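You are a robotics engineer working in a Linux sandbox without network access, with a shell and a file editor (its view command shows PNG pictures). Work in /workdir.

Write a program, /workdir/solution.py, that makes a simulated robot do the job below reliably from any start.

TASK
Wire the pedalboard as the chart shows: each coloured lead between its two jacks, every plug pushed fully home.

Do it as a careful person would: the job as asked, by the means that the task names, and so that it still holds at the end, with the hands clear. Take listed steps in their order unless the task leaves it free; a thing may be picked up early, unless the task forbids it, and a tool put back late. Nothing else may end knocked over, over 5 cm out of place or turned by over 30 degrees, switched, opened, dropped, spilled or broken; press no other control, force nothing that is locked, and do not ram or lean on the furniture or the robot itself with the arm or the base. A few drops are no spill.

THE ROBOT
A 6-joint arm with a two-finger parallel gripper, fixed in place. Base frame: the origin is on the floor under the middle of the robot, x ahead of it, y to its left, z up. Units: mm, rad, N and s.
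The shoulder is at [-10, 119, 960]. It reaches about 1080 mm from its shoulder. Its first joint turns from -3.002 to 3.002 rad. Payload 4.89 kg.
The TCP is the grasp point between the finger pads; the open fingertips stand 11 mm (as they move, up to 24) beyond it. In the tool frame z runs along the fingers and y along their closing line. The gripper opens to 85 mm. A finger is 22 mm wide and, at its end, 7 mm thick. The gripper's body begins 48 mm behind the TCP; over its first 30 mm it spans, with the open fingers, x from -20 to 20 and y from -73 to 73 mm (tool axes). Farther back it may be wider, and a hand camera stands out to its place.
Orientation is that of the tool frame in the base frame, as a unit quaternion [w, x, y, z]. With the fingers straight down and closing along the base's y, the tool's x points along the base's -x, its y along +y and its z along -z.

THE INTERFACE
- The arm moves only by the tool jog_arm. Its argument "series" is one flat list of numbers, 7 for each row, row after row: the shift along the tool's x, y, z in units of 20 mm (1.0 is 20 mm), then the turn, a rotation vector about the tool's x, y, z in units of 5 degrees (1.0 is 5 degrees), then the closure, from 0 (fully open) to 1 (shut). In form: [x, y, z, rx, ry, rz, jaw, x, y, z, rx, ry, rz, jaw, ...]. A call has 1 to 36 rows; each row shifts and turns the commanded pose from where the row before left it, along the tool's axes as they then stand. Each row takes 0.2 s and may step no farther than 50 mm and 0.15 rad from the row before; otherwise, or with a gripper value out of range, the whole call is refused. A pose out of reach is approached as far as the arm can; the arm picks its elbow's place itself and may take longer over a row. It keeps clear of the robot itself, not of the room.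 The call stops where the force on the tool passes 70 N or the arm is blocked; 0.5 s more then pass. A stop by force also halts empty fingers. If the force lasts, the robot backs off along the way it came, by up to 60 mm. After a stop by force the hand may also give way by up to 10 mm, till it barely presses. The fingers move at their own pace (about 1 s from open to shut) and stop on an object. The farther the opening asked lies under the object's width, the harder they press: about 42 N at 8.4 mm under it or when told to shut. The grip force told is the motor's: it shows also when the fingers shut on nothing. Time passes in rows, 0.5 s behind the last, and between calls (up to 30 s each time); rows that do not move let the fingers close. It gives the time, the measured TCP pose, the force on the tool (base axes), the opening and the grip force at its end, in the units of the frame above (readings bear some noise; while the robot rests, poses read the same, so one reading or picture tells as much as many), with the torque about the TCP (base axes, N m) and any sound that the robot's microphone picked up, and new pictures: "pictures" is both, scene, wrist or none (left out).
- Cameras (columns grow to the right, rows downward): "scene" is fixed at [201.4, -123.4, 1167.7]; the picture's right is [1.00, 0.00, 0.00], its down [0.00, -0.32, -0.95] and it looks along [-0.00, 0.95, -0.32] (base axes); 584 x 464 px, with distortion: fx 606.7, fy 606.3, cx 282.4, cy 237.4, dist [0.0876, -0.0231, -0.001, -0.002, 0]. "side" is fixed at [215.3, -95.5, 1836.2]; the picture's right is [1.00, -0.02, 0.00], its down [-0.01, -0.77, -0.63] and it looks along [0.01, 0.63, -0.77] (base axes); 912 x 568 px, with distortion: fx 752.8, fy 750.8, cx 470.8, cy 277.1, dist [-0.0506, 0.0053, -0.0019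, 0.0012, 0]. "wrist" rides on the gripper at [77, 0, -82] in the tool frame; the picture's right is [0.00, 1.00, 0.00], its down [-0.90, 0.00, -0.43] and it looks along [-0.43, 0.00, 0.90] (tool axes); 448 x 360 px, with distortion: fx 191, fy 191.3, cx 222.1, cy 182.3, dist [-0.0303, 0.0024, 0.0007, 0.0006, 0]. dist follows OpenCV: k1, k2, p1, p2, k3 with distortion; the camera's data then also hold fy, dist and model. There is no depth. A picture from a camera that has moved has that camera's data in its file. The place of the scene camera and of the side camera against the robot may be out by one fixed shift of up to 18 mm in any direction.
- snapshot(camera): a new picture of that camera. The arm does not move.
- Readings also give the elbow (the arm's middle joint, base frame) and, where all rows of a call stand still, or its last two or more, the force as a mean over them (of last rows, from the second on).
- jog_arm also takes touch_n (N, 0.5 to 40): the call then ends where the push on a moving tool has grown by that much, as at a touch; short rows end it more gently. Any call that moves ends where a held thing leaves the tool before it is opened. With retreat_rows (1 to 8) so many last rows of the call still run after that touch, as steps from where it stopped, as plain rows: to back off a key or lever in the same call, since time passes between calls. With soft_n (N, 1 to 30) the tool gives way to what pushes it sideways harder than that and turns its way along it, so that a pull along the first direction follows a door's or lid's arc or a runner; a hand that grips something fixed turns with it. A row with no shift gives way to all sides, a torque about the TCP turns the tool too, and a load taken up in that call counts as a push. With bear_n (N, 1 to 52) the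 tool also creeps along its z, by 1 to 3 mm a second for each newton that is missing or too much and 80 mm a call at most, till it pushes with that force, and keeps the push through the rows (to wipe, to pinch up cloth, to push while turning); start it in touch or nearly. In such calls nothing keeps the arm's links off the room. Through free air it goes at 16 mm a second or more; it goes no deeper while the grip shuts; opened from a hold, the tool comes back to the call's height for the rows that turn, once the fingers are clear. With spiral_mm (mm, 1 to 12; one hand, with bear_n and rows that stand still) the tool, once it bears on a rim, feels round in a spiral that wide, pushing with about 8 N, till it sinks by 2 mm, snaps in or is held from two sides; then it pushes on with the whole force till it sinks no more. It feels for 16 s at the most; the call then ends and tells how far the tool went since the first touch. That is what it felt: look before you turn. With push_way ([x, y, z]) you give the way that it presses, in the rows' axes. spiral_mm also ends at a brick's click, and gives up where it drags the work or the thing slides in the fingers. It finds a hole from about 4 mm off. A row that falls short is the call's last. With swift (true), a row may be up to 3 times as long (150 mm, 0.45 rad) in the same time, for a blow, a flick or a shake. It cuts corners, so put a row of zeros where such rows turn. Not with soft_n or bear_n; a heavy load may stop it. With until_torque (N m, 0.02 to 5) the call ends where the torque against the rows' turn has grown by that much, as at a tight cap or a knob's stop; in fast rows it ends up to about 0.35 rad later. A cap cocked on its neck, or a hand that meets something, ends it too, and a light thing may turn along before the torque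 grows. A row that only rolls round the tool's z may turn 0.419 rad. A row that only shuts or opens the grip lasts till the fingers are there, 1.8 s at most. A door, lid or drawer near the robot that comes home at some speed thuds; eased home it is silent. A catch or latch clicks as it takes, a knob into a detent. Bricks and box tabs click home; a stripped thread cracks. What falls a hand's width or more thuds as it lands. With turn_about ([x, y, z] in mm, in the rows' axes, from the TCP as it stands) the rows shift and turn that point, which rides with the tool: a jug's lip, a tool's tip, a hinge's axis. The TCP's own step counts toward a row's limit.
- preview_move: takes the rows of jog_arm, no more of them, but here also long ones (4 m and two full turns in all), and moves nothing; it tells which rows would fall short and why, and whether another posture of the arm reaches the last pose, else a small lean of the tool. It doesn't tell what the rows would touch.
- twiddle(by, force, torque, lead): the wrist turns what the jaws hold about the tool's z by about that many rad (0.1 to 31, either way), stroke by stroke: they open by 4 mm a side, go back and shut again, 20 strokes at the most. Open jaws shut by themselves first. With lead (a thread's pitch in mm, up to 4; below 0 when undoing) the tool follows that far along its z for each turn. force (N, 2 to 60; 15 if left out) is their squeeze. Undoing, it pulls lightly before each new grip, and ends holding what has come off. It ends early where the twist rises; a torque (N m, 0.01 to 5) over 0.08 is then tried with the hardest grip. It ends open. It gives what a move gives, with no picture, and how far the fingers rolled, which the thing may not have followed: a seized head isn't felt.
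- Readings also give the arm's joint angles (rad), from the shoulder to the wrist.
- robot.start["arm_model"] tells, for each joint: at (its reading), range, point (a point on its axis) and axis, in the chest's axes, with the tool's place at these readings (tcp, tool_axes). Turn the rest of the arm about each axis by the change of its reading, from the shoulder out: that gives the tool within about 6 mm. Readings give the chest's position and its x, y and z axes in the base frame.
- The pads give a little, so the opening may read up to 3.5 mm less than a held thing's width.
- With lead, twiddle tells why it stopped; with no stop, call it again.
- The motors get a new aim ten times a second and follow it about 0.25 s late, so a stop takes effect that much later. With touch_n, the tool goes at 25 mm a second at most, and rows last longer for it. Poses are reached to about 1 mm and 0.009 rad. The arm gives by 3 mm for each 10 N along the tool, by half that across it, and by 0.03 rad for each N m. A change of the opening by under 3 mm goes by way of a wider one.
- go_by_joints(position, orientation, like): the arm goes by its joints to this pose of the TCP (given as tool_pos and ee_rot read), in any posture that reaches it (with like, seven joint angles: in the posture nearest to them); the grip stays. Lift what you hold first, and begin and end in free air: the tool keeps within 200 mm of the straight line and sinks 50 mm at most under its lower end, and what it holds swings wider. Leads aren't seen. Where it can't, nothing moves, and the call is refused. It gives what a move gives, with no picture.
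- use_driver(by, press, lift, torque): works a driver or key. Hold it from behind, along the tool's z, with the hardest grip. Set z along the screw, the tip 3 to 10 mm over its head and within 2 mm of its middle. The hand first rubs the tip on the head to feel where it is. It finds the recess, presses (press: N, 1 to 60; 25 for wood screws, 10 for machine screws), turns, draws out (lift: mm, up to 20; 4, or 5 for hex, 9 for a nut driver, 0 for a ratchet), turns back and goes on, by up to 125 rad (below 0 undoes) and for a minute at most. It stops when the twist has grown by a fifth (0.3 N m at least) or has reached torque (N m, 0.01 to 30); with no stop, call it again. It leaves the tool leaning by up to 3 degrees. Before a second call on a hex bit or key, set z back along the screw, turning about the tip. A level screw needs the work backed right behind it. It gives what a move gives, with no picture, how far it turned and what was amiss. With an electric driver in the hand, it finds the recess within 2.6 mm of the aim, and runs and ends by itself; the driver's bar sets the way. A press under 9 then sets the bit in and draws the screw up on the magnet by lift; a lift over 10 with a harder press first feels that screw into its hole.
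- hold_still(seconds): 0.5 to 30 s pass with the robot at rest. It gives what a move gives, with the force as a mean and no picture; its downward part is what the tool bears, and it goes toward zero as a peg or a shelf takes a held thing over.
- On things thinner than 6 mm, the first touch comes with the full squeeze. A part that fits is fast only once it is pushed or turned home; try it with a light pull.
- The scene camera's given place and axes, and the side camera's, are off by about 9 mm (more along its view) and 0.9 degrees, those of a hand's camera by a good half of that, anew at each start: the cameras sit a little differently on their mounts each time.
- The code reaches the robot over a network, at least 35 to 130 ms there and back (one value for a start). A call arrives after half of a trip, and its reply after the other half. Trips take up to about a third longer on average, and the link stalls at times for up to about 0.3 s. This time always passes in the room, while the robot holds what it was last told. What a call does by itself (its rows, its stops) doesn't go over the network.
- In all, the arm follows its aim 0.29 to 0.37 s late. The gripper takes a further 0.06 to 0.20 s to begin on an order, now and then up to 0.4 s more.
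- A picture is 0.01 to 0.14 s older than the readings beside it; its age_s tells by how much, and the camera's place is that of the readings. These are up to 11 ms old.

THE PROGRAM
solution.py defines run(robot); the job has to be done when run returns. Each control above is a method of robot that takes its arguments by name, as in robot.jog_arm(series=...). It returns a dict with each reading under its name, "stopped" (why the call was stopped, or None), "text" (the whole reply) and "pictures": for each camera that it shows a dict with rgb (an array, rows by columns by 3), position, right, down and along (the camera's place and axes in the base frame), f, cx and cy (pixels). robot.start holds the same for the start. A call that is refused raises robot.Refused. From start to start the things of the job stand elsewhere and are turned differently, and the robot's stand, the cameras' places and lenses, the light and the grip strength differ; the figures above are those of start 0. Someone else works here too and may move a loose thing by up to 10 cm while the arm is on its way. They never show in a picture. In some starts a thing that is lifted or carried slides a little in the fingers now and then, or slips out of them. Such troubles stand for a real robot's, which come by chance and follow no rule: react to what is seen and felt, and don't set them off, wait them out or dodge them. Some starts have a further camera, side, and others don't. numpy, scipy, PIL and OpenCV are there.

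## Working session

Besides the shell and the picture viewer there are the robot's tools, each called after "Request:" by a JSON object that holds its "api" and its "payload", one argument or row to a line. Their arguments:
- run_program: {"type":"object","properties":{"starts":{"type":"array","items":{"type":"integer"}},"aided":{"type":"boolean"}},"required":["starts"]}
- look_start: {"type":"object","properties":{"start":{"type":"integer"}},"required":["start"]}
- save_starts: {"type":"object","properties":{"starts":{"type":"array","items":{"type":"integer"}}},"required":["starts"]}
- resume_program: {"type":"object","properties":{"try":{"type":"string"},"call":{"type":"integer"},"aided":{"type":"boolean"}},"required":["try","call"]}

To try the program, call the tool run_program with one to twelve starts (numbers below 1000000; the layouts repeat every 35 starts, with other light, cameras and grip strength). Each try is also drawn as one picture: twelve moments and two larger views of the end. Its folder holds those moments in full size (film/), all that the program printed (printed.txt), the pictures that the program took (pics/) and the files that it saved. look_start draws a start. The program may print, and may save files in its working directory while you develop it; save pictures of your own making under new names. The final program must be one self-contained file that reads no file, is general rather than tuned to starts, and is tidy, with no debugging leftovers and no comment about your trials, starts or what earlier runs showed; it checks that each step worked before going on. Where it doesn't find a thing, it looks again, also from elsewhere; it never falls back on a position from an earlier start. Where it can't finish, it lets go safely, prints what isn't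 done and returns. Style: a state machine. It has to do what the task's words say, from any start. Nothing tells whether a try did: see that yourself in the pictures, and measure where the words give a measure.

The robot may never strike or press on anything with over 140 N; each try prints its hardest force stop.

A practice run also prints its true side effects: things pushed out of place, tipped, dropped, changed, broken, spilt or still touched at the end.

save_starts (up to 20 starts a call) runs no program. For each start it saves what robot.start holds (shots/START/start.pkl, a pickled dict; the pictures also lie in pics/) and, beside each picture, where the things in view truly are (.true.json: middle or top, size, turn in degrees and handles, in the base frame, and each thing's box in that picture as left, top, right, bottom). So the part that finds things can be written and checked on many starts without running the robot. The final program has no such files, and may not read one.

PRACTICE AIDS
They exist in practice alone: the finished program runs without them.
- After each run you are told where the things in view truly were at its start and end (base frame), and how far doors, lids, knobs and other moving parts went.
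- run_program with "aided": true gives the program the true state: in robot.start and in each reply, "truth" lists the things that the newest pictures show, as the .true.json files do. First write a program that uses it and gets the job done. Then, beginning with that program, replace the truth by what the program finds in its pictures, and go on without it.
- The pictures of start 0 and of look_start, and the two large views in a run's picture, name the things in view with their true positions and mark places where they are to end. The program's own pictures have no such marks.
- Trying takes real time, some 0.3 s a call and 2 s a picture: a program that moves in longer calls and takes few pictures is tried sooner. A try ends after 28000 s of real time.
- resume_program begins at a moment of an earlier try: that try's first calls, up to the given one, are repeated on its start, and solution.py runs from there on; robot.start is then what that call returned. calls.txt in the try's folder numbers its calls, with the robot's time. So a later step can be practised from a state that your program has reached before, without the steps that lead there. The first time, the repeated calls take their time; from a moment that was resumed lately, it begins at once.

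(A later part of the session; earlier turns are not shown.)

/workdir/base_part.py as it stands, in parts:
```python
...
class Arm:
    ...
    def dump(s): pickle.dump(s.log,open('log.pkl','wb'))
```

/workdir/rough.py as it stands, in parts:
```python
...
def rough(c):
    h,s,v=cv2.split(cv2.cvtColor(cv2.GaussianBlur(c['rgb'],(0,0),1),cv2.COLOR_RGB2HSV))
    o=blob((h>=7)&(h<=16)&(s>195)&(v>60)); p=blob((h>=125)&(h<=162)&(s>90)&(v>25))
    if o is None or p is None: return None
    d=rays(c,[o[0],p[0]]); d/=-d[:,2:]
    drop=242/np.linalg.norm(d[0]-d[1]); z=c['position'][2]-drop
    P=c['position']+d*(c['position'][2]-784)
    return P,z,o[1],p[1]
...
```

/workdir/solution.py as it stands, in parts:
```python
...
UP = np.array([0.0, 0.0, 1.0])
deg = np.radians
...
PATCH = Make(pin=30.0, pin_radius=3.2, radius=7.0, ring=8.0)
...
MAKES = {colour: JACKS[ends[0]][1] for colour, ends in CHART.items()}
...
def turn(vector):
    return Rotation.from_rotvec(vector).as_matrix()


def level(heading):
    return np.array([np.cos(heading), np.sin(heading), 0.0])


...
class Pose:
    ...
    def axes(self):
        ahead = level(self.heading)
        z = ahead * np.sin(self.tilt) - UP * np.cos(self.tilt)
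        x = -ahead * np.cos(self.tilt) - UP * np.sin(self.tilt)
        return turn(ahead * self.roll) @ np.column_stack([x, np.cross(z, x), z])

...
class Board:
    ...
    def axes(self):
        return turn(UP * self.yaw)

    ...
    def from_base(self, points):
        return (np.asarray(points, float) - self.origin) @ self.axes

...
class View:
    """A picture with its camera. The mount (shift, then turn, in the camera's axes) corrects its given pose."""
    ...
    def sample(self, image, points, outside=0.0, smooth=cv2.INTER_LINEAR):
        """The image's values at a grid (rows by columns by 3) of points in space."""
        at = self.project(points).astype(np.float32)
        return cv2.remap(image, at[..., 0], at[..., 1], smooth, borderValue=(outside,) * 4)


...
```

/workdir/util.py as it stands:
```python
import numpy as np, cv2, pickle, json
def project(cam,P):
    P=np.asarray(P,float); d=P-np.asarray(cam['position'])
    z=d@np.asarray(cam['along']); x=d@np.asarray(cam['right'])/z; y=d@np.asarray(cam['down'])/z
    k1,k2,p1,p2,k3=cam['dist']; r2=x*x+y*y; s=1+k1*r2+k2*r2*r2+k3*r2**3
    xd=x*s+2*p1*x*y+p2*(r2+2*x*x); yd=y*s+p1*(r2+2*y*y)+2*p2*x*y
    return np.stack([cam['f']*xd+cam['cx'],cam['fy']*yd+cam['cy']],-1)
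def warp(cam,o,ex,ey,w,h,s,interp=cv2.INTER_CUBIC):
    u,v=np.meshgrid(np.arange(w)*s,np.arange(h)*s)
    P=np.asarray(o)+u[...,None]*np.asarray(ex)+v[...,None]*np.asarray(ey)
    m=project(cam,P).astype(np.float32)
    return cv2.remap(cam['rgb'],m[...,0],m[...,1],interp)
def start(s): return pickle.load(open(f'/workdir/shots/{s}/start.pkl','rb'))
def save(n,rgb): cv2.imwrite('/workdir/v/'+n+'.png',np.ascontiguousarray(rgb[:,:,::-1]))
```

View /workdir/v/a.png

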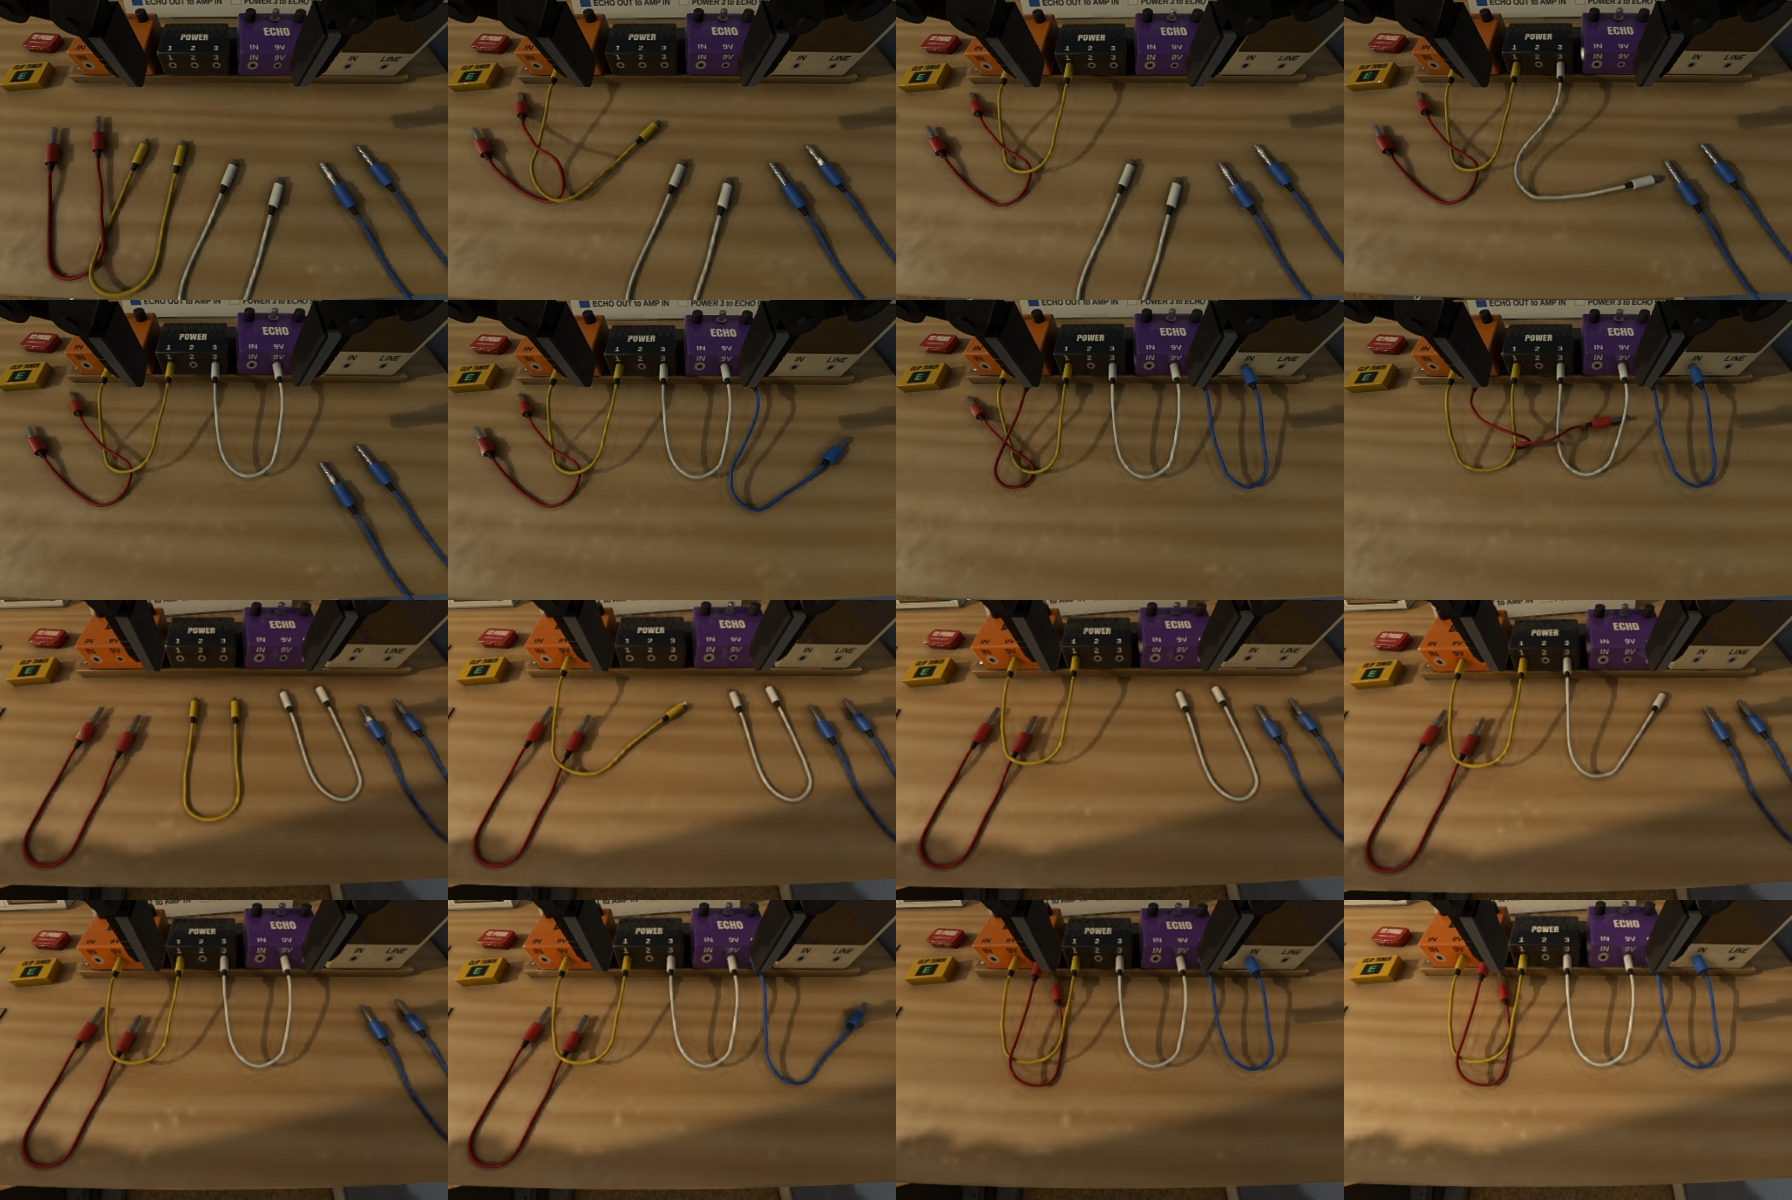

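```bash
cd /workdir; cat > stats.py <<'E'
from util import *
from solution import *
import rough
out={}
for s in range(35):
    st=start(s); est=[]
    for cam in ('scene','side'):
        c=dict(st['pictures'][cam]); T=[t for t in json.load(open(f'shots/{s}/pics/000_{cam}.true.json'))['things'] if 'plug' in t['name']]
        Tb=[t for t in T if 'box' in t]
        if len(Tb)<5: continue
        P=np.array([t['centre'] for t in Tb]);B=np.array([[(t['box'][0]+t['box'][2])/2,(t['box'][1]+t['box'][3])/2] for t in Tb])
        x=least_squares(lambda x:np.r_[(View(c,x).project(P)-B).ravel(),x[:3]/12,x[3:]/.015],np.zeros(6)).x
        v=View(c,x); c['position']=v.place;c['right'],c['down'],c['along']=v.axes.T
        r=rough.rough(c); est.append(r[0].mean(0))
        if cam=='scene': TT=T; yaw=0 if abs(np.arctan2(*(r[0][1]-r[0][0])[1::-1]))<.4 else np.pi/4
    o=est[0]-turn(UP*yaw)@[0,46,2]; b=Board(o,yaw); out[s]=(o,yaw)
    print(f'{s:2d}',(turn(-UP*yaw)@(o-[60,0,0]))[:2].round(),' '.join(f"{t['name'][0]}{b.from_base(t['centre'])[0]:.0f},{b.from_base(t['centre'])[1]:.0f},{t['yaw']-np.degrees(yaw):.0f}"+('' if t['tilt']==90 else f"t{t['tilt']}") for t in TT))
pickle.dump(out,open('boards.pkl','wb'))
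E
python3 stats.py
```

```text
 0 [529. 494.] r-141,-89,-14 r-82,-104,-14 b256,-88,10 b316,-77,10 y3,-63,-1 y63,-63,-1 w141,-46,9 w199,-37,9
 1 [426. 513.] r-137,-134,-7 r-78,-141,-7 b199,-149,-15 b257,-165,-15 y-13,-123,12 y45,-111,12 w149,-72,-4 w208,-76,-4
 2 [419. 561.] r-159,-68,4 r-99,-64,4 b215,-158,29 b268,-129,29 y-34,-87,2 y26,-85,2 w86,-149,26 w140,-122,26
 3 [527. 616.] r-201,-91,-18 r-144,-109,-17 b225,-121,13 b284,-107,13 y-15,-53,-1 y45,-54,-1 w-15,-122,-7 w45,-129,-7
 4 [545. 546.] r-180,-93,15 r-122,-77,15 b201,-48,1 b261,-46,1 y-38,-82,-2 y22,-84,-2 w109,-52,-1 w170,-53,0
 5 [470. 656.] r-181,-115,20 r-124,-97,19 b186,-164,24 b241,-140,24 y-60,-122,-13 y-8,-125,-7 w56,-150,-23 w111,-173,-23
 6 [597. 503.] r-146,-72,-13 r-88,-87,-13 b105,-167,-3 b165,-169,-3 y-30,-133,19 y26,-113,19 w68,-59,-13 w127,-72,-13
 7 [424. 611.] r-212,-97,26 r-158,-70,27 b218,-121,-22 b274,-143,-22 y-35,-146,29 y22,-127,28t88 w115,-70,-33 w142,-90,-21
 8 [526. 611.] r-174,-63,1 r-114,-62,1 b197,-97,12 b256,-85,12 y-67,-99,1 y-7,-98,1 w68,-44,-4 w127,-48,-4
 9 [541. 554.] r-133,-63,3 r-73,-61,3 b230,-62,-17 b287,-79,-17 y-21,-117,26 y33,-91,26 w107,-104,-5 w166,-110,-5
10 [479. 662.] r-214,-85,-10 r-155,-95,-10 b161,-155,6 b227,-150,5 y-54,-129,11 y5,-117,11 w133,-46,-7 w193,-53,-7
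11 [472. 662.] r-137,-57,0 r-77,-58,0 b173,-154,4 b233,-150,4 y-24,-140,14 y32,-129,9t89 w25,-56,-2 w85,-58,-2
12 [539. 550.] r-139,-106,11 r-80,-95,11 b195,-82,3 b251,-76,3 y-36,-74,11 y23,-63,11 w94,-133,33 w144,-103,34t89
13 [425. 610.] r-164,-117,14 r-106,-102,14 b107,-164,-13 b165,-177,-13 y-20,-136,20 y36,-115,21 w80,-62,6 w140,-55,6
14 [587. 548.] r-203,-51,-19 r-146,-69,-19 b210,-99,-13 b269,-112,-12 y-51,-101,-1 y9,-104,-1 w68,-87,-23 w123,-109,-23
15 [523. 598.] r-176,-94,15 r-118,-78,14 b191,-150,16 b248,-133,16 y-67,-72,-34 y-17,-106,-33 w121,-60,-15 w179,-75,-15
16 [588. 505.] r-152,-112,36 r-101,-81,36t88 b215,-105,-32 b267,-137,-32 y-47,-80,-21 y11,-107,-23 w81,-86,-27 w134,-114,-27
17 [539. 495.] r-149,-151,25 r-94,-127,22 b233,-110,31 b285,-79,31 y-28,-65,-17 y30,-83,-17 w88,-58,-17 w146,-75,-17
18 [490. 558.] r-173,-121,13 r-114,-108,13 b206,-62,-20 b263,-82,-20 y-47,-130,-5 y13,-135,-5 w35,-72,9 w94,-63,10
19 [524. 602.] r-142,-82,-23 r-87,-105,-23 b205,-76,25 b259,-50,25 y-38,-72,-24 y17,-96,-24 w79,-131,17 w136,-114,17
20 [472. 555.] r-152,-101,-7 r-93,-108,-7 b250,-100,26 b304,-73,26 y-51,-74,19 y6,-54,19 w116,-40,-3 w176,-43,-3
21 [470. 610.] r-201,-71,-26 r-147,-97,-26 b253,-86,6 b313,-80,6 y58,-51,1 y118,-50,1 w55,-144,-7t91 w113,-149,-6
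22 [494. 505.] r-135,-154,6 r-76,-149,6 b229,-110,30 b281,-80,30 y-11,-90,-8 y47,-98,-8 w93,-137,22 w149,-114,22
23 [589. 548.] r-169,-104,-3 r-109,-107,-3 b197,-132,-19 b254,-152,-19 y-19,-62,7 y41,-54,7 w56,-129,-4 w115,-134,-4
24 [520. 603.] r-197,-79,-18 r-140,-97,-18 b261,-61,4 b321,-57,4 y-41,-121,4 y19,-117,4 w91,-77,25 w145,-52,25
25 [494. 555.] r-185,-103,-27 r-132,-130,-27 b225,-100,10 b284,-90,10 y-95,-54,-4 y-36,-58,-4 w116,-81,-12 w175,-93,-12
26 [479. 556.] r-179,-57,7 r-120,-50,7 b189,-89,10 b248,-78,11 y-58,-134,24 y-3,-110,24 w51,-87,22 w107,-64,22
27 [539. 597.] r-206,-77,-4 r-145,-82,-4 b235,-103,23 b290,-79,23 y-56,-103,-5 y4,-108,-4 w76,-48,0 w135,-48,0
28 [424. 663.] r-167,-121,-18 r-110,-140,-18 b197,-167,18 b254,-148,18 y-26,-132,-7 y33,-138,-7 w78,-156,4 w138,-151,4
29 [539. 548.] r-161,-112,23 r-104,-92,23 b235,-104,0 b295,-103,0 y-38,-119,-8t87 y11,-112,0 w116,-88,4 w176,-83,4
30 [587. 498.] r-139,-68,-38 r-92,-105,-38 b183,-167,19 b239,-147,19 y-15,-104,11 y45,-92,11 w105,-62,-7 w164,-69,-7
31 [441. 504.] r-158,-63,-15 r-100,-78,-15 b183,-179,22 b238,-156,22 y-44,-80,-28 y9,-109,-28 w121,-78,27 w174,-51,27
32 [589. 550.] r-188,-77,-1 r-128,-79,-1 b209,-131,-25 b263,-156,-25 y-41,-124,1 y18,-124,1 w122,-71,16 w180,-54,16
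33 [474. 660.] r-178,-87,3 r-118,-84,3 b235,-75,-23 b290,-98,-23 y-17,-118,-6 y42,-124,-6 w126,-43,-4 w186,-47,-4
34 [471. 661.] r-156,-121,0 r-96,-121,0 b237,-71,-15 b295,-89,-18 y-15,-144,21 y41,-123,21 w131,-122,40 w179,-75,40
```

```bash
cd /workdir; ls -l --time-style=full-iso runs/006_start*/solution.py runs/006_start*/film.png solution.py | cut -c30-; python3 - <<'E'
from util import *
from solution import *
rows=[]
for s in range(0,35,2):
    st=start(s); c=st['pictures']['scene']; T=[t for t in json.load(open(f'shots/{s}/pics/000_scene.true.json'))['things'] if 'plug' in t['name'] and 'box' in t]
    im=c['rgb'].astype(float)+1
    out={}
    tab=[]
    for t in T:
        l,u,r,b=t['box']; tab.append(im[max(u-8,0):b+8,max(l-8,0):r+8].reshape(-1,3))
    tab=np.median(np.vstack(tab),0)
    print(s,tab,np.log(tab/tab[1])[[0,2]].round(2),end=' | ')
print()
for s,mount in ((5,[-3.82,5.53,5.2,.45,.04,.14]),(0,[5.81,-3.66,2.39,.43,-.38,.39])):
    L=pickle.load(open(f'runs/006_start{s}/log.pkl','rb')); mount=np.array(mount);mount[3:]=deg(mount[3:])
    r=[r for n,kw,r,t in L if t=='over' and n=='snapshot' and 'wrist' in r['pictures']][0]
    v=View(r['pictures']['wrist'],mount); im=v.rgb.astype(np.float32)+1
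    tab=np.median(im[20:150].reshape(-1,3),0); print('table',tab,np.percentile(np.log(im[20:150]/im[20:150,:,1:2]/tab*tab[1]).reshape(-1,3),[5,95],axis=0).round(2).T[[0,2]].ravel())
    for t in r['truth']:
        if 'plug' in t['name']:
            m=MAKES[t['name'].split()[0]]; f=level(deg(t['yaw']+90)); c=np.array(t['centre'])-f*(10 if m is PATCH else 0)
            o=[]
            for a in (0,-45,13+m.pin/2,-18):
                px=v.sample(im,(c+f*a)[None,None])[0,0]; o.append(f'{px.round()} {np.log(px/px[1]/tab*tab[1])[[0,2]].round(2)}')
            print(t['name'][:3],*o)
ims=[]
for s in (5,0):
    L=pickle.load(open(f'runs/006_start{s}/log.pkl','rb'))
    for tag in ('near','shut','pre'):
        o=[r['pictures']['wrist']['rgb'][::-1,::-1][70:230,164:284] for n,kw,r,t in L if t==tag and n=='snapshot' and 'wrist' in r['pictures']]
        ims.append(np.hstack([o[i] for i in (1,2,5,6)]))
im=np.vstack([np.hstack(ims[i::3]) for i in range(3)])
save('a',cv2.resize(np.clip(im*1.5,0,255).astype(np.uint8),None,fx=2,fy=2,interpolation=cv2.INTER_CUBIC))
E
```

```text
701 1970-01-01 00:00:00.000000000 +0000 runs/006_start0/film.png
340 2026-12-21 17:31:11.592306524 +0000 runs/006_start0/solution.py
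751 1970-01-01 00:00:00.000000000 +0000 runs/006_start5/film.png
340 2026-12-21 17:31:15.642666851 +0000 runs/006_start5/solution.py
340 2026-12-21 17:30:38.427568143 +0000 solution.py
0 [107.  78.  45.] [ 0.32 -0.55] | 2 [95. 70. 38.] [ 0.31 -0.61] | 4 [96. 67. 38.] [ 0.36 -0.57] | 6 [90. 63. 34.] [ 0.36 -0.62] | 8 [94. 67. 37.] [ 0.34 -0.59] | 10 [110.  79.  42.] [ 0.33 -0.63] | 12 [117.  79.  43.] [ 0.39 -0.61] | 14 [87. 63. 34.] [ 0.32 -0.62] | 16 [96. 72. 42.] [ 0.29 -0.54] | 18 [94. 68. 37.] [ 0.32 -0.61] | 20 [100.  73.  39.] [ 0.31 -0.63] | 22 [116.  82.  47.] [ 0.35 -0.56] | 24 [104.  78.  45.] [ 0.29 -0.55] | 26 [109.  79.  42.] [ 0.32 -0.63] | 28 [107.  82.  45.] [ 0.27 -0.6 ] | 30 [90. 66. 36.] [ 0.31 -0.61] | 32 [94. 70. 39.] [ 0.29 -0.58] | 34 [102.  73.  40.] [ 0.33 -0.6 ] | 
table [96. 76. 46.] [-0.15  0.06 -0.16  0.29]
red [69. 21. 16.] [0.97 0.27] [102.  63.  45.] [0.24 0.16] [57. 51. 47.] [-0.12  0.42] [29. 26. 21.] [-0.15  0.29]
red [75. 22. 17.] [0.98 0.21] [97. 50. 36.] [0.42 0.17] [63. 55. 45.] [-0.09  0.32] [26. 22. 17.] [-0.07  0.25]
blu [43. 63. 98.] [-0.61  0.95] [28. 45. 70.] [-0.71  0.94] [208. 204. 188.] [-0.21  0.42] [26. 25. 21.] [-0.2   0.31]
blu [44. 65. 99.] [-0.62  0.92] [30. 47. 74.] [-0.68  0.96] [138. 136. 125.] [-0.22  0.42] [26. 25. 20.] [-0.19  0.31]
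yel [101.  80.  14.] [-0.01 -1.25] [121. 100.  45.] [-0.04 -0.29] [59. 53. 44.] [-0.12  0.32] [24. 23. 17.] [-0.18  0.22]
yel [111.  91.  18.] [-0.03 -1.12] [116.  95.  34.] [-0.04 -0.54] [58. 52. 39.] [-0.12  0.22] [24. 21. 16.] [-0.1   0.24]
whi [116. 113.  99.] [-0.21  0.37] [135. 131. 109.] [-0.2   0.32] [48. 45. 40.] [-0.15  0.39] [20. 19. 16.] [-0.18  0.35]
whi [136. 133. 113.] [-0.21  0.34] [146. 141. 122.] [-0.2   0.36] [45. 45. 43.] [-0.23  0.47] [24. 23. 20.] [-0.18  0.34]
table [99. 73. 43.] [-0.07  0.04 -0.12  0.1 ]
red [81. 20. 12.] [ 1.1  -0.01] [89. 38. 24.] [0.54 0.05] [59. 49. 39.] [-0.13  0.29] [20. 16. 11.] [-0.05  0.12]
red [78. 20. 13.] [1.08 0.11] [93. 36. 20.] [ 0.65 -0.05] [59. 49. 39.] [-0.1   0.31] [21. 16. 11.] [-0.02  0.13]
blu [ 64.  80. 107.] [-0.52  0.83] [43. 57. 77.] [-0.57  0.84] [75. 65. 55.] [-0.16  0.36] [36. 31. 24.] [-0.18  0.28]
blu [ 62.  76. 104.] [-0.5   0.84] [41. 51. 73.] [-0.53  0.88] [78. 69. 58.] [-0.18  0.36] [36. 32. 26.] [-0.19  0.32]
yel [122.  92.  12.] [-0.02 -1.54] [123.  93.  26.] [-0.02 -0.73] [72. 53. 23.] [-0.   -0.29] [23. 18. 11.] [-0.07  0.  ]
yel [142. 109.  16.] [-0.04 -1.42] [133. 105.  36.] [-0.07 -0.54] [67. 49. 17.] [ 0.01 -0.51] [23. 19. 12.] [-0.11  0.09]
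whi [167. 151. 120.] [-0.2  0.3] [145. 131. 108.] [-0.2   0.33] [73. 58. 39.] [-0.07  0.15] [34. 29. 22.] [-0.14  0.26]
whi [178. 160. 129.] [-0.2   0.31] [146. 134. 110.] [-0.21  0.33] [75. 59. 37.] [-0.06  0.07] [36. 31. 22.] [-0.16  0.2 ]
```

View /workdir/v/a.png

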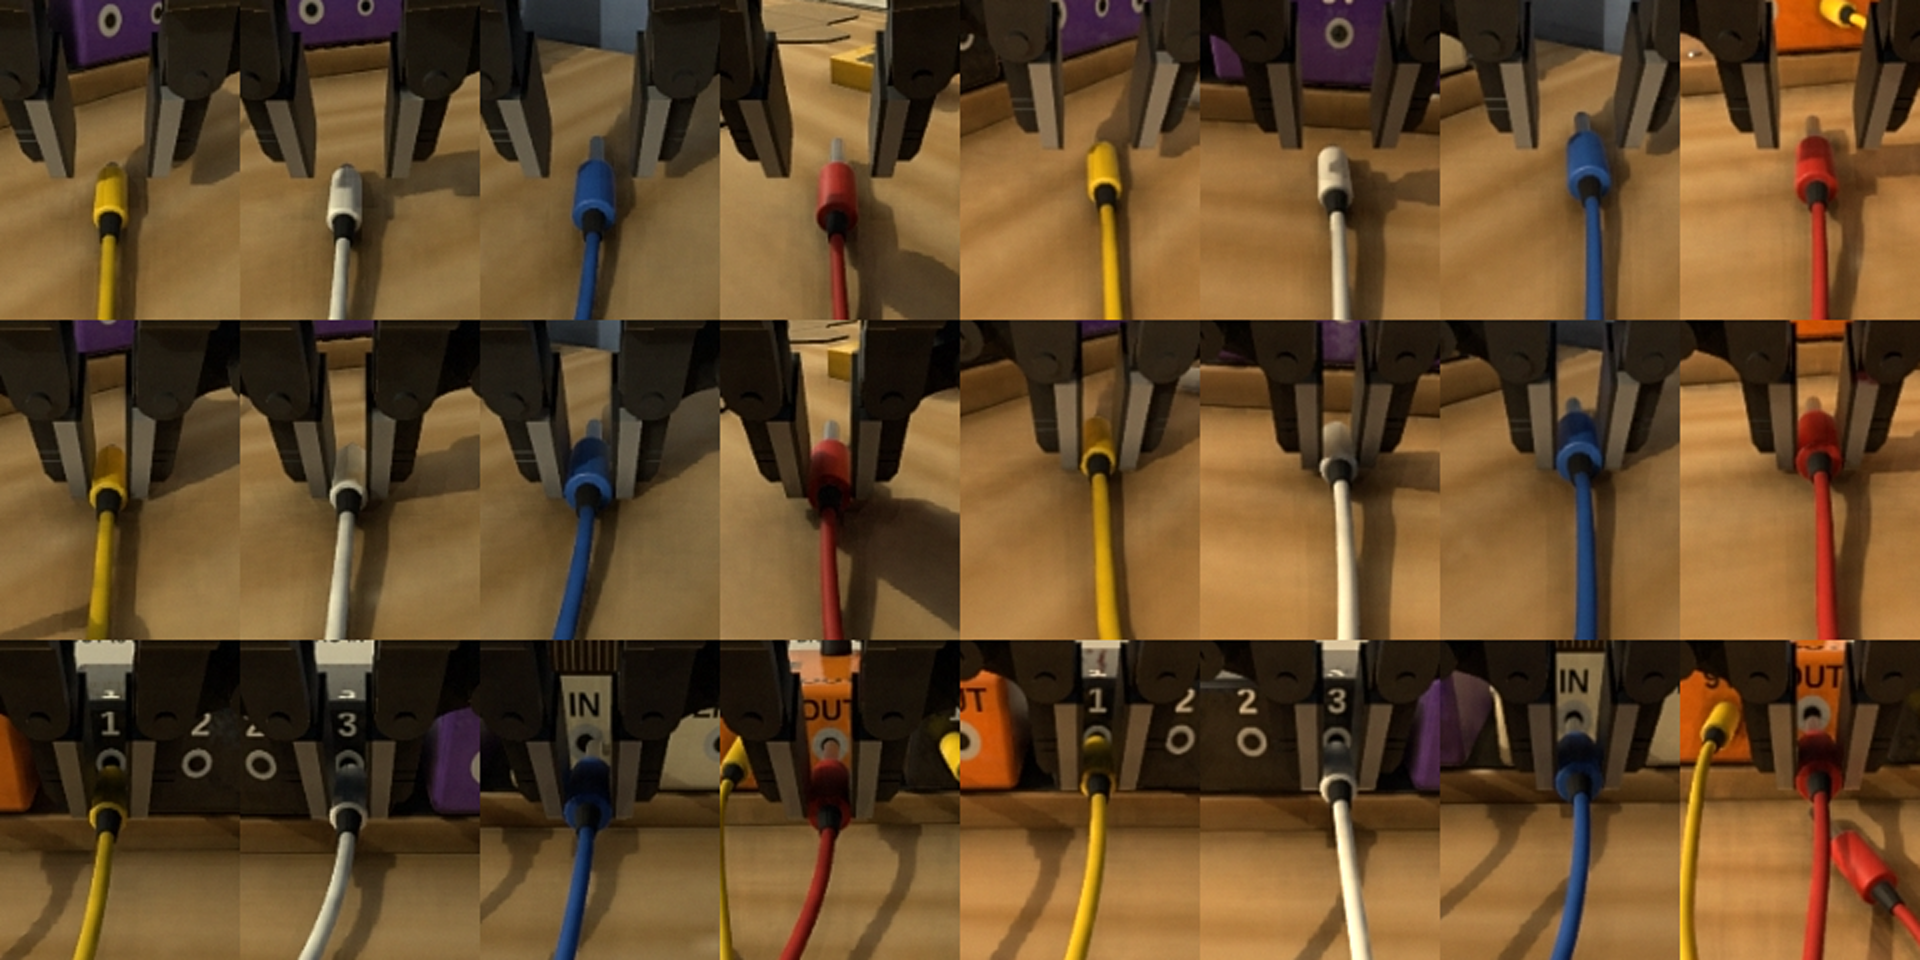

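```bash
cd /workdir && ls -la . src runs v | head -100 && cat src/a_core.py
```

```text
.:
total 13816
drwxr-xr-x  8 agent agent     4096 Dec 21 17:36 .
drwxr-xr-x 22 root  root      4096 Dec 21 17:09 ..
-rw-r--r--  1 agent agent     1616 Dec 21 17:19 base_part.py
-rw-r--r--  1 agent agent     2341 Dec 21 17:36 boards.pkl
-rw-r--r--  1 agent agent     1090 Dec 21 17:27 feas.py
-rw-r--r--  1 agent agent     1326 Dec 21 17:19 kin.py
-rw-r--r--  1 agent agent     1092 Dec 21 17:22 ortho.py
drwxr-xr-x  2 agent agent     4096 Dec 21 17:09 pics
-rw-r--r--  1 agent agent     4018 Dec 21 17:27 rough.pkl
-rw-r--r--  1 agent agent     1468 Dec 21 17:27 rough.py
drwxr-xr-x  7 agent agent     4096 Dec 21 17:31 runs
-rw-r--r--  1 agent agent     3403 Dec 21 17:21 sfm.py
drwxr-xr-x 37 agent agent     4096 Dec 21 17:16 shots
-rw-r--r--  1 agent agent    21340 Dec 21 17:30 solution.py
drwxr-xr-x  2 agent agent     4096 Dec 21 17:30 src
drwxr-xr-x  3 agent agent     4096 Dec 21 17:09 start0
-rw-r--r--  1 agent agent     1173 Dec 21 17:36 stats.py
-rw-r--r--  1 agent agent      862 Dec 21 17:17 util.py
drwxr-xr-x  2 agent agent     4096 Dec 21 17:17 v
-rw-r--r--  1 agent agent 14045721 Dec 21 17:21 views.pkl

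runs:
total 28
drwxr-xr-x 7 agent agent 4096 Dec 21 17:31 .
drwxr-xr-x 8 agent agent 4096 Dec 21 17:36 ..
drwxr-xr-x 4 agent agent 4096 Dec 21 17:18 003_start5
drwxr-xr-x 4 agent agent 4096 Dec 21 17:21 004_start5
drwxr-xr-x 4 agent agent 4096 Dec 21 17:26 005_start5
drwxr-xr-x 4 agent agent 4096 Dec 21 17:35 006_start0
drwxr-xr-x 4 agent agent 4096 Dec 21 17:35 006_start5

src:
total 36
drwxr-xr-x 2 agent agent  4096 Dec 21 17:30 .
drwxr-xr-x 8 agent agent  4096 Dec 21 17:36 ..
-rw-r--r-- 1 agent agent 11969 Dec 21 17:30 a_core.py
-rw-r--r-- 1 agent agent  5116 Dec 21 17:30 b_board.py
-rw-r--r-- 1 agent agent   651 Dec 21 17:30 dev.py
-rw-r--r-- 1 agent agent  3604 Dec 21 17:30 x1.py

v:
total 10484
drwxr-xr-x 2 agent agent    4096 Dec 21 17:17 .
drwxr-xr-x 8 agent agent    4096 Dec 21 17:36 ..
-rw-r--r-- 1 agent agent 2366181 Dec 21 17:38 a.png
-rw-r--r-- 1 agent agent 3101202 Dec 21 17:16 m0.png
-rw-r--r-- 1 agent agent 3051497 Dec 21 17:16 m1.png
-rw-r--r-- 1 agent agent 2199692 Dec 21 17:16 m2.png
"""Wires the pedalboard: every lead between the two jacks that the chart gives it.

Lengths are in mm, angles in rad, forces in N, places in the robot's base frame unless said otherwise.
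"""
from dataclasses import dataclass, field, replace

import cv2
import numpy as np
from scipy.optimize import least_squares
from scipy.spatial.transform import Rotation

UP = np.array([0.0, 0.0, 1.0])
deg = np.radians


# ---------------------------------------------------------------------------------------------- the things

@dataclass(frozen=True)
class Make:
    """A kind of plug: a metal pin, a coloured handle and a black strain relief, in a row."""
    pin: float
    pin_radius: float
    radius: float
    ring: float                 # outer radius of the ring around a jack that takes it
    handle: float = 26.0
    relief: float = 10.0
    relief_radius: float = 3.2


PATCH = Make(pin=30.0, pin_radius=3.2, radius=7.0, ring=8.0)
POWER = Make(pin=10.0, pin_radius=2.75, radius=5.5, ring=5.7)

# Board frame: the origin is the jack POWER 2; x runs right along the row of jacks, y into the devices, z up.
JACKS = {
    "DRIVE IN": (-157.0, PATCH), "DRIVE 9V": (-121.0, POWER), "DRIVE OUT": (-85.0, PATCH),
    "POWER 1": (-32.0, POWER), "POWER 2": (0.0, POWER), "POWER 3": (32.0, POWER),
    "ECHO IN": (85.0, PATCH), "ECHO 9V": (121.0, POWER), "ECHO OUT": (157.0, PATCH),
    "AMP IN": (226.0, PATCH), "AMP LINE": (282.0, PATCH),
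}
CHART = {
    "yellow": ("DRIVE 9V", "POWER 1"),
    "white": ("POWER 3", "ECHO 9V"),
    "blue": ("ECHO OUT", "AMP IN"),
    "red": ("DRIVE OUT", "ECHO IN"),
}
MAKES = {colour: JACKS[ends[0]][1] for colour, ends in CHART.items()}
JACK_HEIGHT = 42.0                                  # over the table
PEDAL_MIDDLES = np.array([[-121.0, 42.0, 4.0], [121.0, 42.0, 4.0]])     # DRIVE (orange), ECHO (purple)


class Trouble(Exception):
    """The job cannot go on."""


# ---------------------------------------------------------------------------------------------- geometry

def turn(vector):
    return Rotation.from_rotvec(vector).as_matrix()


def level(heading):
    return np.array([np.cos(heading), np.sin(heading), 0.0])


def wrap(angle):
    return (angle + np.pi) % (2 * np.pi) - np.pi


@dataclass(frozen=True)
class Pose:
    """A pose of the TCP. The fingers point down, leaning by tilt toward the heading, with the camera
    behind them; then the hand is rolled about the heading."""
    place: np.ndarray
    heading: float
    tilt: float = 0.0
    roll: float = 0.0

    @property
    def axes(self):
        ahead = level(self.heading)
        z = ahead * np.sin(self.tilt) - UP * np.cos(self.tilt)
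        x = -ahead * np.cos(self.tilt) - UP * np.sin(self.tilt)
        return turn(ahead * self.roll) @ np.column_stack([x, np.cross(z, x), z])

    def shifted(self, by):
        return replace(self, place=self.place + by)

    def carrying(self, tool_point, to):
        """The same attitude, with a point of the tool frame at the given place."""
        return replace(self, place=to - self.axes @ tool_point)

    def toward(self, other, part):
        return Pose(*(a + (b - a) * part for a, b in zip(vars(self).values(), vars(other).values())))


@dataclass
class Board:
    origin: np.ndarray
    yaw: float

    @property
    def axes(self):
        return turn(UP * self.yaw)

    @property
    def heading(self):
        """The way in which the plugs go in."""
        return self.yaw + np.pi / 2

    @property
    def table(self):
        return self.origin[2] - JACK_HEIGHT

    def to_base(self, points):
        return self.origin + np.asarray(points, float) @ self.axes.T

    def from_base(self, points):
        return (np.asarray(points, float) - self.origin) @ self.axes

    def jack(self, name):
        return self.to_base([JACKS[name][0], 0.0, 0.0])


class View:
    """A picture with its camera. The mount (shift, then turn, in the camera's axes) corrects its given pose."""

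    def __init__(self, picture, mount=np.zeros(6)):
        self.picture = picture
        self.rgb = np.asarray(picture["rgb"])
        given = np.column_stack([picture["right"], picture["down"], picture["along"]])
        self.place = np.asarray(picture["position"], float) + given @ mount[:3]
        self.axes = given @ turn(mount[3:])
        self.lens = np.array([[picture["f"], 0, picture["cx"]],
                              [0, picture.get("fy", picture["f"]), picture["cy"]], [0, 0, 1]])
        self.dist = np.array(picture.get("dist", np.zeros(5)), float)

    def project(self, points):
        seen = (np.asarray(points, float) - self.place) @ self.axes
        depth = np.maximum(seen[..., 2], 1.0)
        x, y = np.clip(seen[..., 0] / depth, -2, 2), np.clip(seen[..., 1] / depth, -2, 2)
        k1, k2, p1, p2, k3 = self.dist
        r2 = x * x + y * y
        scale = 1 + r2 * (k1 + r2 * (k2 + r2 * k3))
        x, y = (x * scale + 2 * p1 * x * y + p2 * (r2 + 2 * x * x),
                y * scale + 2 * p2 * x * y + p1 * (r2 + 2 * y * y))
        return np.stack([x, y], -1) * np.diag(self.lens)[:2] + self.lens[:2, 2]

    def rays(self, pixels):
        flat = cv2.undistortPoints(np.float64(pixels).reshape(-1, 1, 2), self.lens, self.dist).reshape(-1, 2)
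        return np.column_stack([flat, np.ones(len(flat))]) @ self.axes.T

    def sample(self, image, points, outside=0.0, smooth=cv2.INTER_LINEAR):
        """The image's values at a grid (rows by columns by 3) of points in space."""
        at = self.project(points).astype(np.float32)
        return cv2.remap(image, at[..., 0], at[..., 1], smooth, borderValue=(outside,) * 4)


def grid(centre, across, along, half_across, half_along, step):
    """Points of a plane; columns run across and rows along."""
    a, b = np.meshgrid(np.arange(-round(half_across / step), round(half_across / step) + 1) * step,
                       np.arange(-round(half_along / step), round(half_along / step) + 1) * step)
    return centre + a[..., None] * across + b[..., None] * along


# ---------------------------------------------------------------------------------------------- the arm

class Kinematics:
    """Tells which poses the arm reaches in the posture that it starts in."""

    def __init__(self, start):
        model, chest = start["arm_model"], np.array(start["chest position"])
        used = [i for i, axis in enumerate(model["axis"]) if np.any(axis)]
        self.zero = np.array(model["at"])[used]
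        self.limits = np.array(model["range"])[used]
        self.points = np.array(model["point"])[used] + chest
        self.spins = np.array(model["axis"])[used]
        self.spins /= np.linalg.norm(self.spins, axis=1, keepdims=True)
        self.tcp = np.array(model["tcp"]) + chest
        self.tool = np.array(model["tool_axes"]).T
        self.heading = np.arctan2(-self.tool[1, 0], -self.tool[0, 0])

    def bearing(self, place):
        return np.arctan2(place[1] - self.points[0, 1], place[0] - self.points[0, 0])

    def forward(self, joints):
        axes, shift, points, spins = np.eye(3), np.zeros(3), [], []
        for point, spin, step in zip(self.points, self.spins, turn(self.spins * (joints - self.zero)[:, None])):
            points.append(axes @ point + shift)
            spins.append(axes @ spin)
            shift, axes = shift + axes @ (point - step @ point), axes @ step
        return axes @ self.tcp + shift, axes @ self.tool, np.array(points), np.array(spins)

    def solve(self, pose):
        swing = wrap(self.bearing(pose.place) - self.bearing(self.tcp))
        joints = self.zero + [swing, 0.4, -0.2, 0.2, 0, swing - (pose.heading - self.heading)]
        goal = pose.axes
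        for _ in range(30):
            place, axes, points, spins = self.forward(joints)
            miss = np.r_[pose.place - place, 300 * Rotation.from_matrix(goal @ axes.T).as_rotvec()]
            if np.linalg.norm(miss) < 0.2:
                return joints, points
            slopes = np.vstack([np.cross(spins, place - points).T, 300 * spins.T])
            step = slopes.T @ np.linalg.solve(slopes @ slopes.T + 25 * np.eye(6), miss)
            joints = joints + step * min(1.0, 0.4 / np.abs(step).max())
            joints[2] = max(joints[2], 0.1)
        return None, None

    def reaches(self, pose, table):
        """True if the pose leaves room to the joints' ends, a bent elbow and the wrist well over the table."""
        joints, points = self.solve(pose)
        return (joints is not None and joints[2] > 0.33 and abs(np.sin(joints[4])) > 0.25
                and np.all(joints > self.limits[:, 0] + 0.08) and np.all(joints < self.limits[:, 1] - 0.08)
                and points[3:, 2].min() > table + 90)


class Hand:
    """Moves the gripper by poses of the base frame, and takes its pictures."""
    FULL_OPENING = 85.0

    def __init__(self, robot):
        self.robot = robot
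        self.reply = robot.start
        self.mount = np.zeros(6)
        self.closure = 0.0
        self.aim, self.aim_axes = self.place, self.axes
        self.pose = Pose(self.place, np.arctan2(-self.axes[1, 0], -self.axes[0, 0]))
        self.sounds = ""

    @property
    def place(self):
        return np.array(self.reply["tool_pos"], float)

    @property
    def axes(self):
        w, x, y, z = self.reply["ee_rot"]
        return Rotation.from_quat([x, y, z, w]).as_matrix()

    @property
    def force(self):
        return np.array(self.reply["wrist_force"], float)

    @property
    def opening(self):
        return self.reply["opening"]

    def follow(self, waypoints, **options):
        """Runs through (place, axes) waypoints, one to a row. False if a touch or a block ended it."""
        for first in range(0, len(waypoints), 36):
            series = []
            for place, axes in waypoints[first:first + 36]:
                spin = Rotation.from_matrix(self.aim_axes.T @ axes).as_rotvec()
                series += [*(self.aim_axes.T @ (place - self.aim) / 20), *(spin / deg(5)), self.closure]
                self.aim, self.aim_axes = place, axes
            self.reply = self.robot.jog_arm(series=[round(float(x), 6) for x in series], **options)
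            self.sounds += " ".join(line for line in self.reply["text"].splitlines() if "heard" in line)
            if self.reply["stopped"] or "now the measured one" in self.reply["text"]:
                self.aim, self.aim_axes = self.place, self.axes
                self.pose = replace(self.pose, place=self.place)
                return False
        return True

    def go(self, goal, step=35.0, rest=0, **options):
        """A straight move, of step mm a row at the most, with so many rows of rest at its end."""
        start = replace(self.pose, place=self.aim)
        swing = abs(goal.heading - start.heading) + abs(goal.tilt - start.tilt) + abs(goal.roll - start.roll)
        rows = int(max(1, np.ceil(np.linalg.norm(goal.place - start.place) / step), np.ceil(swing / 0.12)))
        poses = [start.toward(goal, (i + 1) / rows) for i in range(rows)] + [goal] * rest
        self.pose = goal
        if self.follow([(pose.place, pose.axes) for pose in poses], **options):
            return True
        self.pose = replace(min([start] + poses, key=lambda pose: np.abs(pose.axes - self.axes).sum()),
                            place=self.place)
        return False

    def shift(self, by, step=35.0, rest=0, **options):
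        """A straight move without a turn."""
        rows = int(max(1, np.ceil(np.linalg.norm(by) / step)))
        places = [self.aim + by * min(1, (i + 1) / rows) for i in range(rows + rest)]
        self.pose = self.pose.shifted(by)
        return self.follow([(place, self.aim_axes) for place in places], **options)

    def grip(self, opening):
        self.closure = float(np.clip(1 - opening / self.FULL_OPENING, 0, 1))
        self.follow([(self.aim, self.aim_axes)] * 3)

    def look(self):
        return View(self.robot.snapshot(camera="wrist")["pictures"]["wrist"], self.mount)
```

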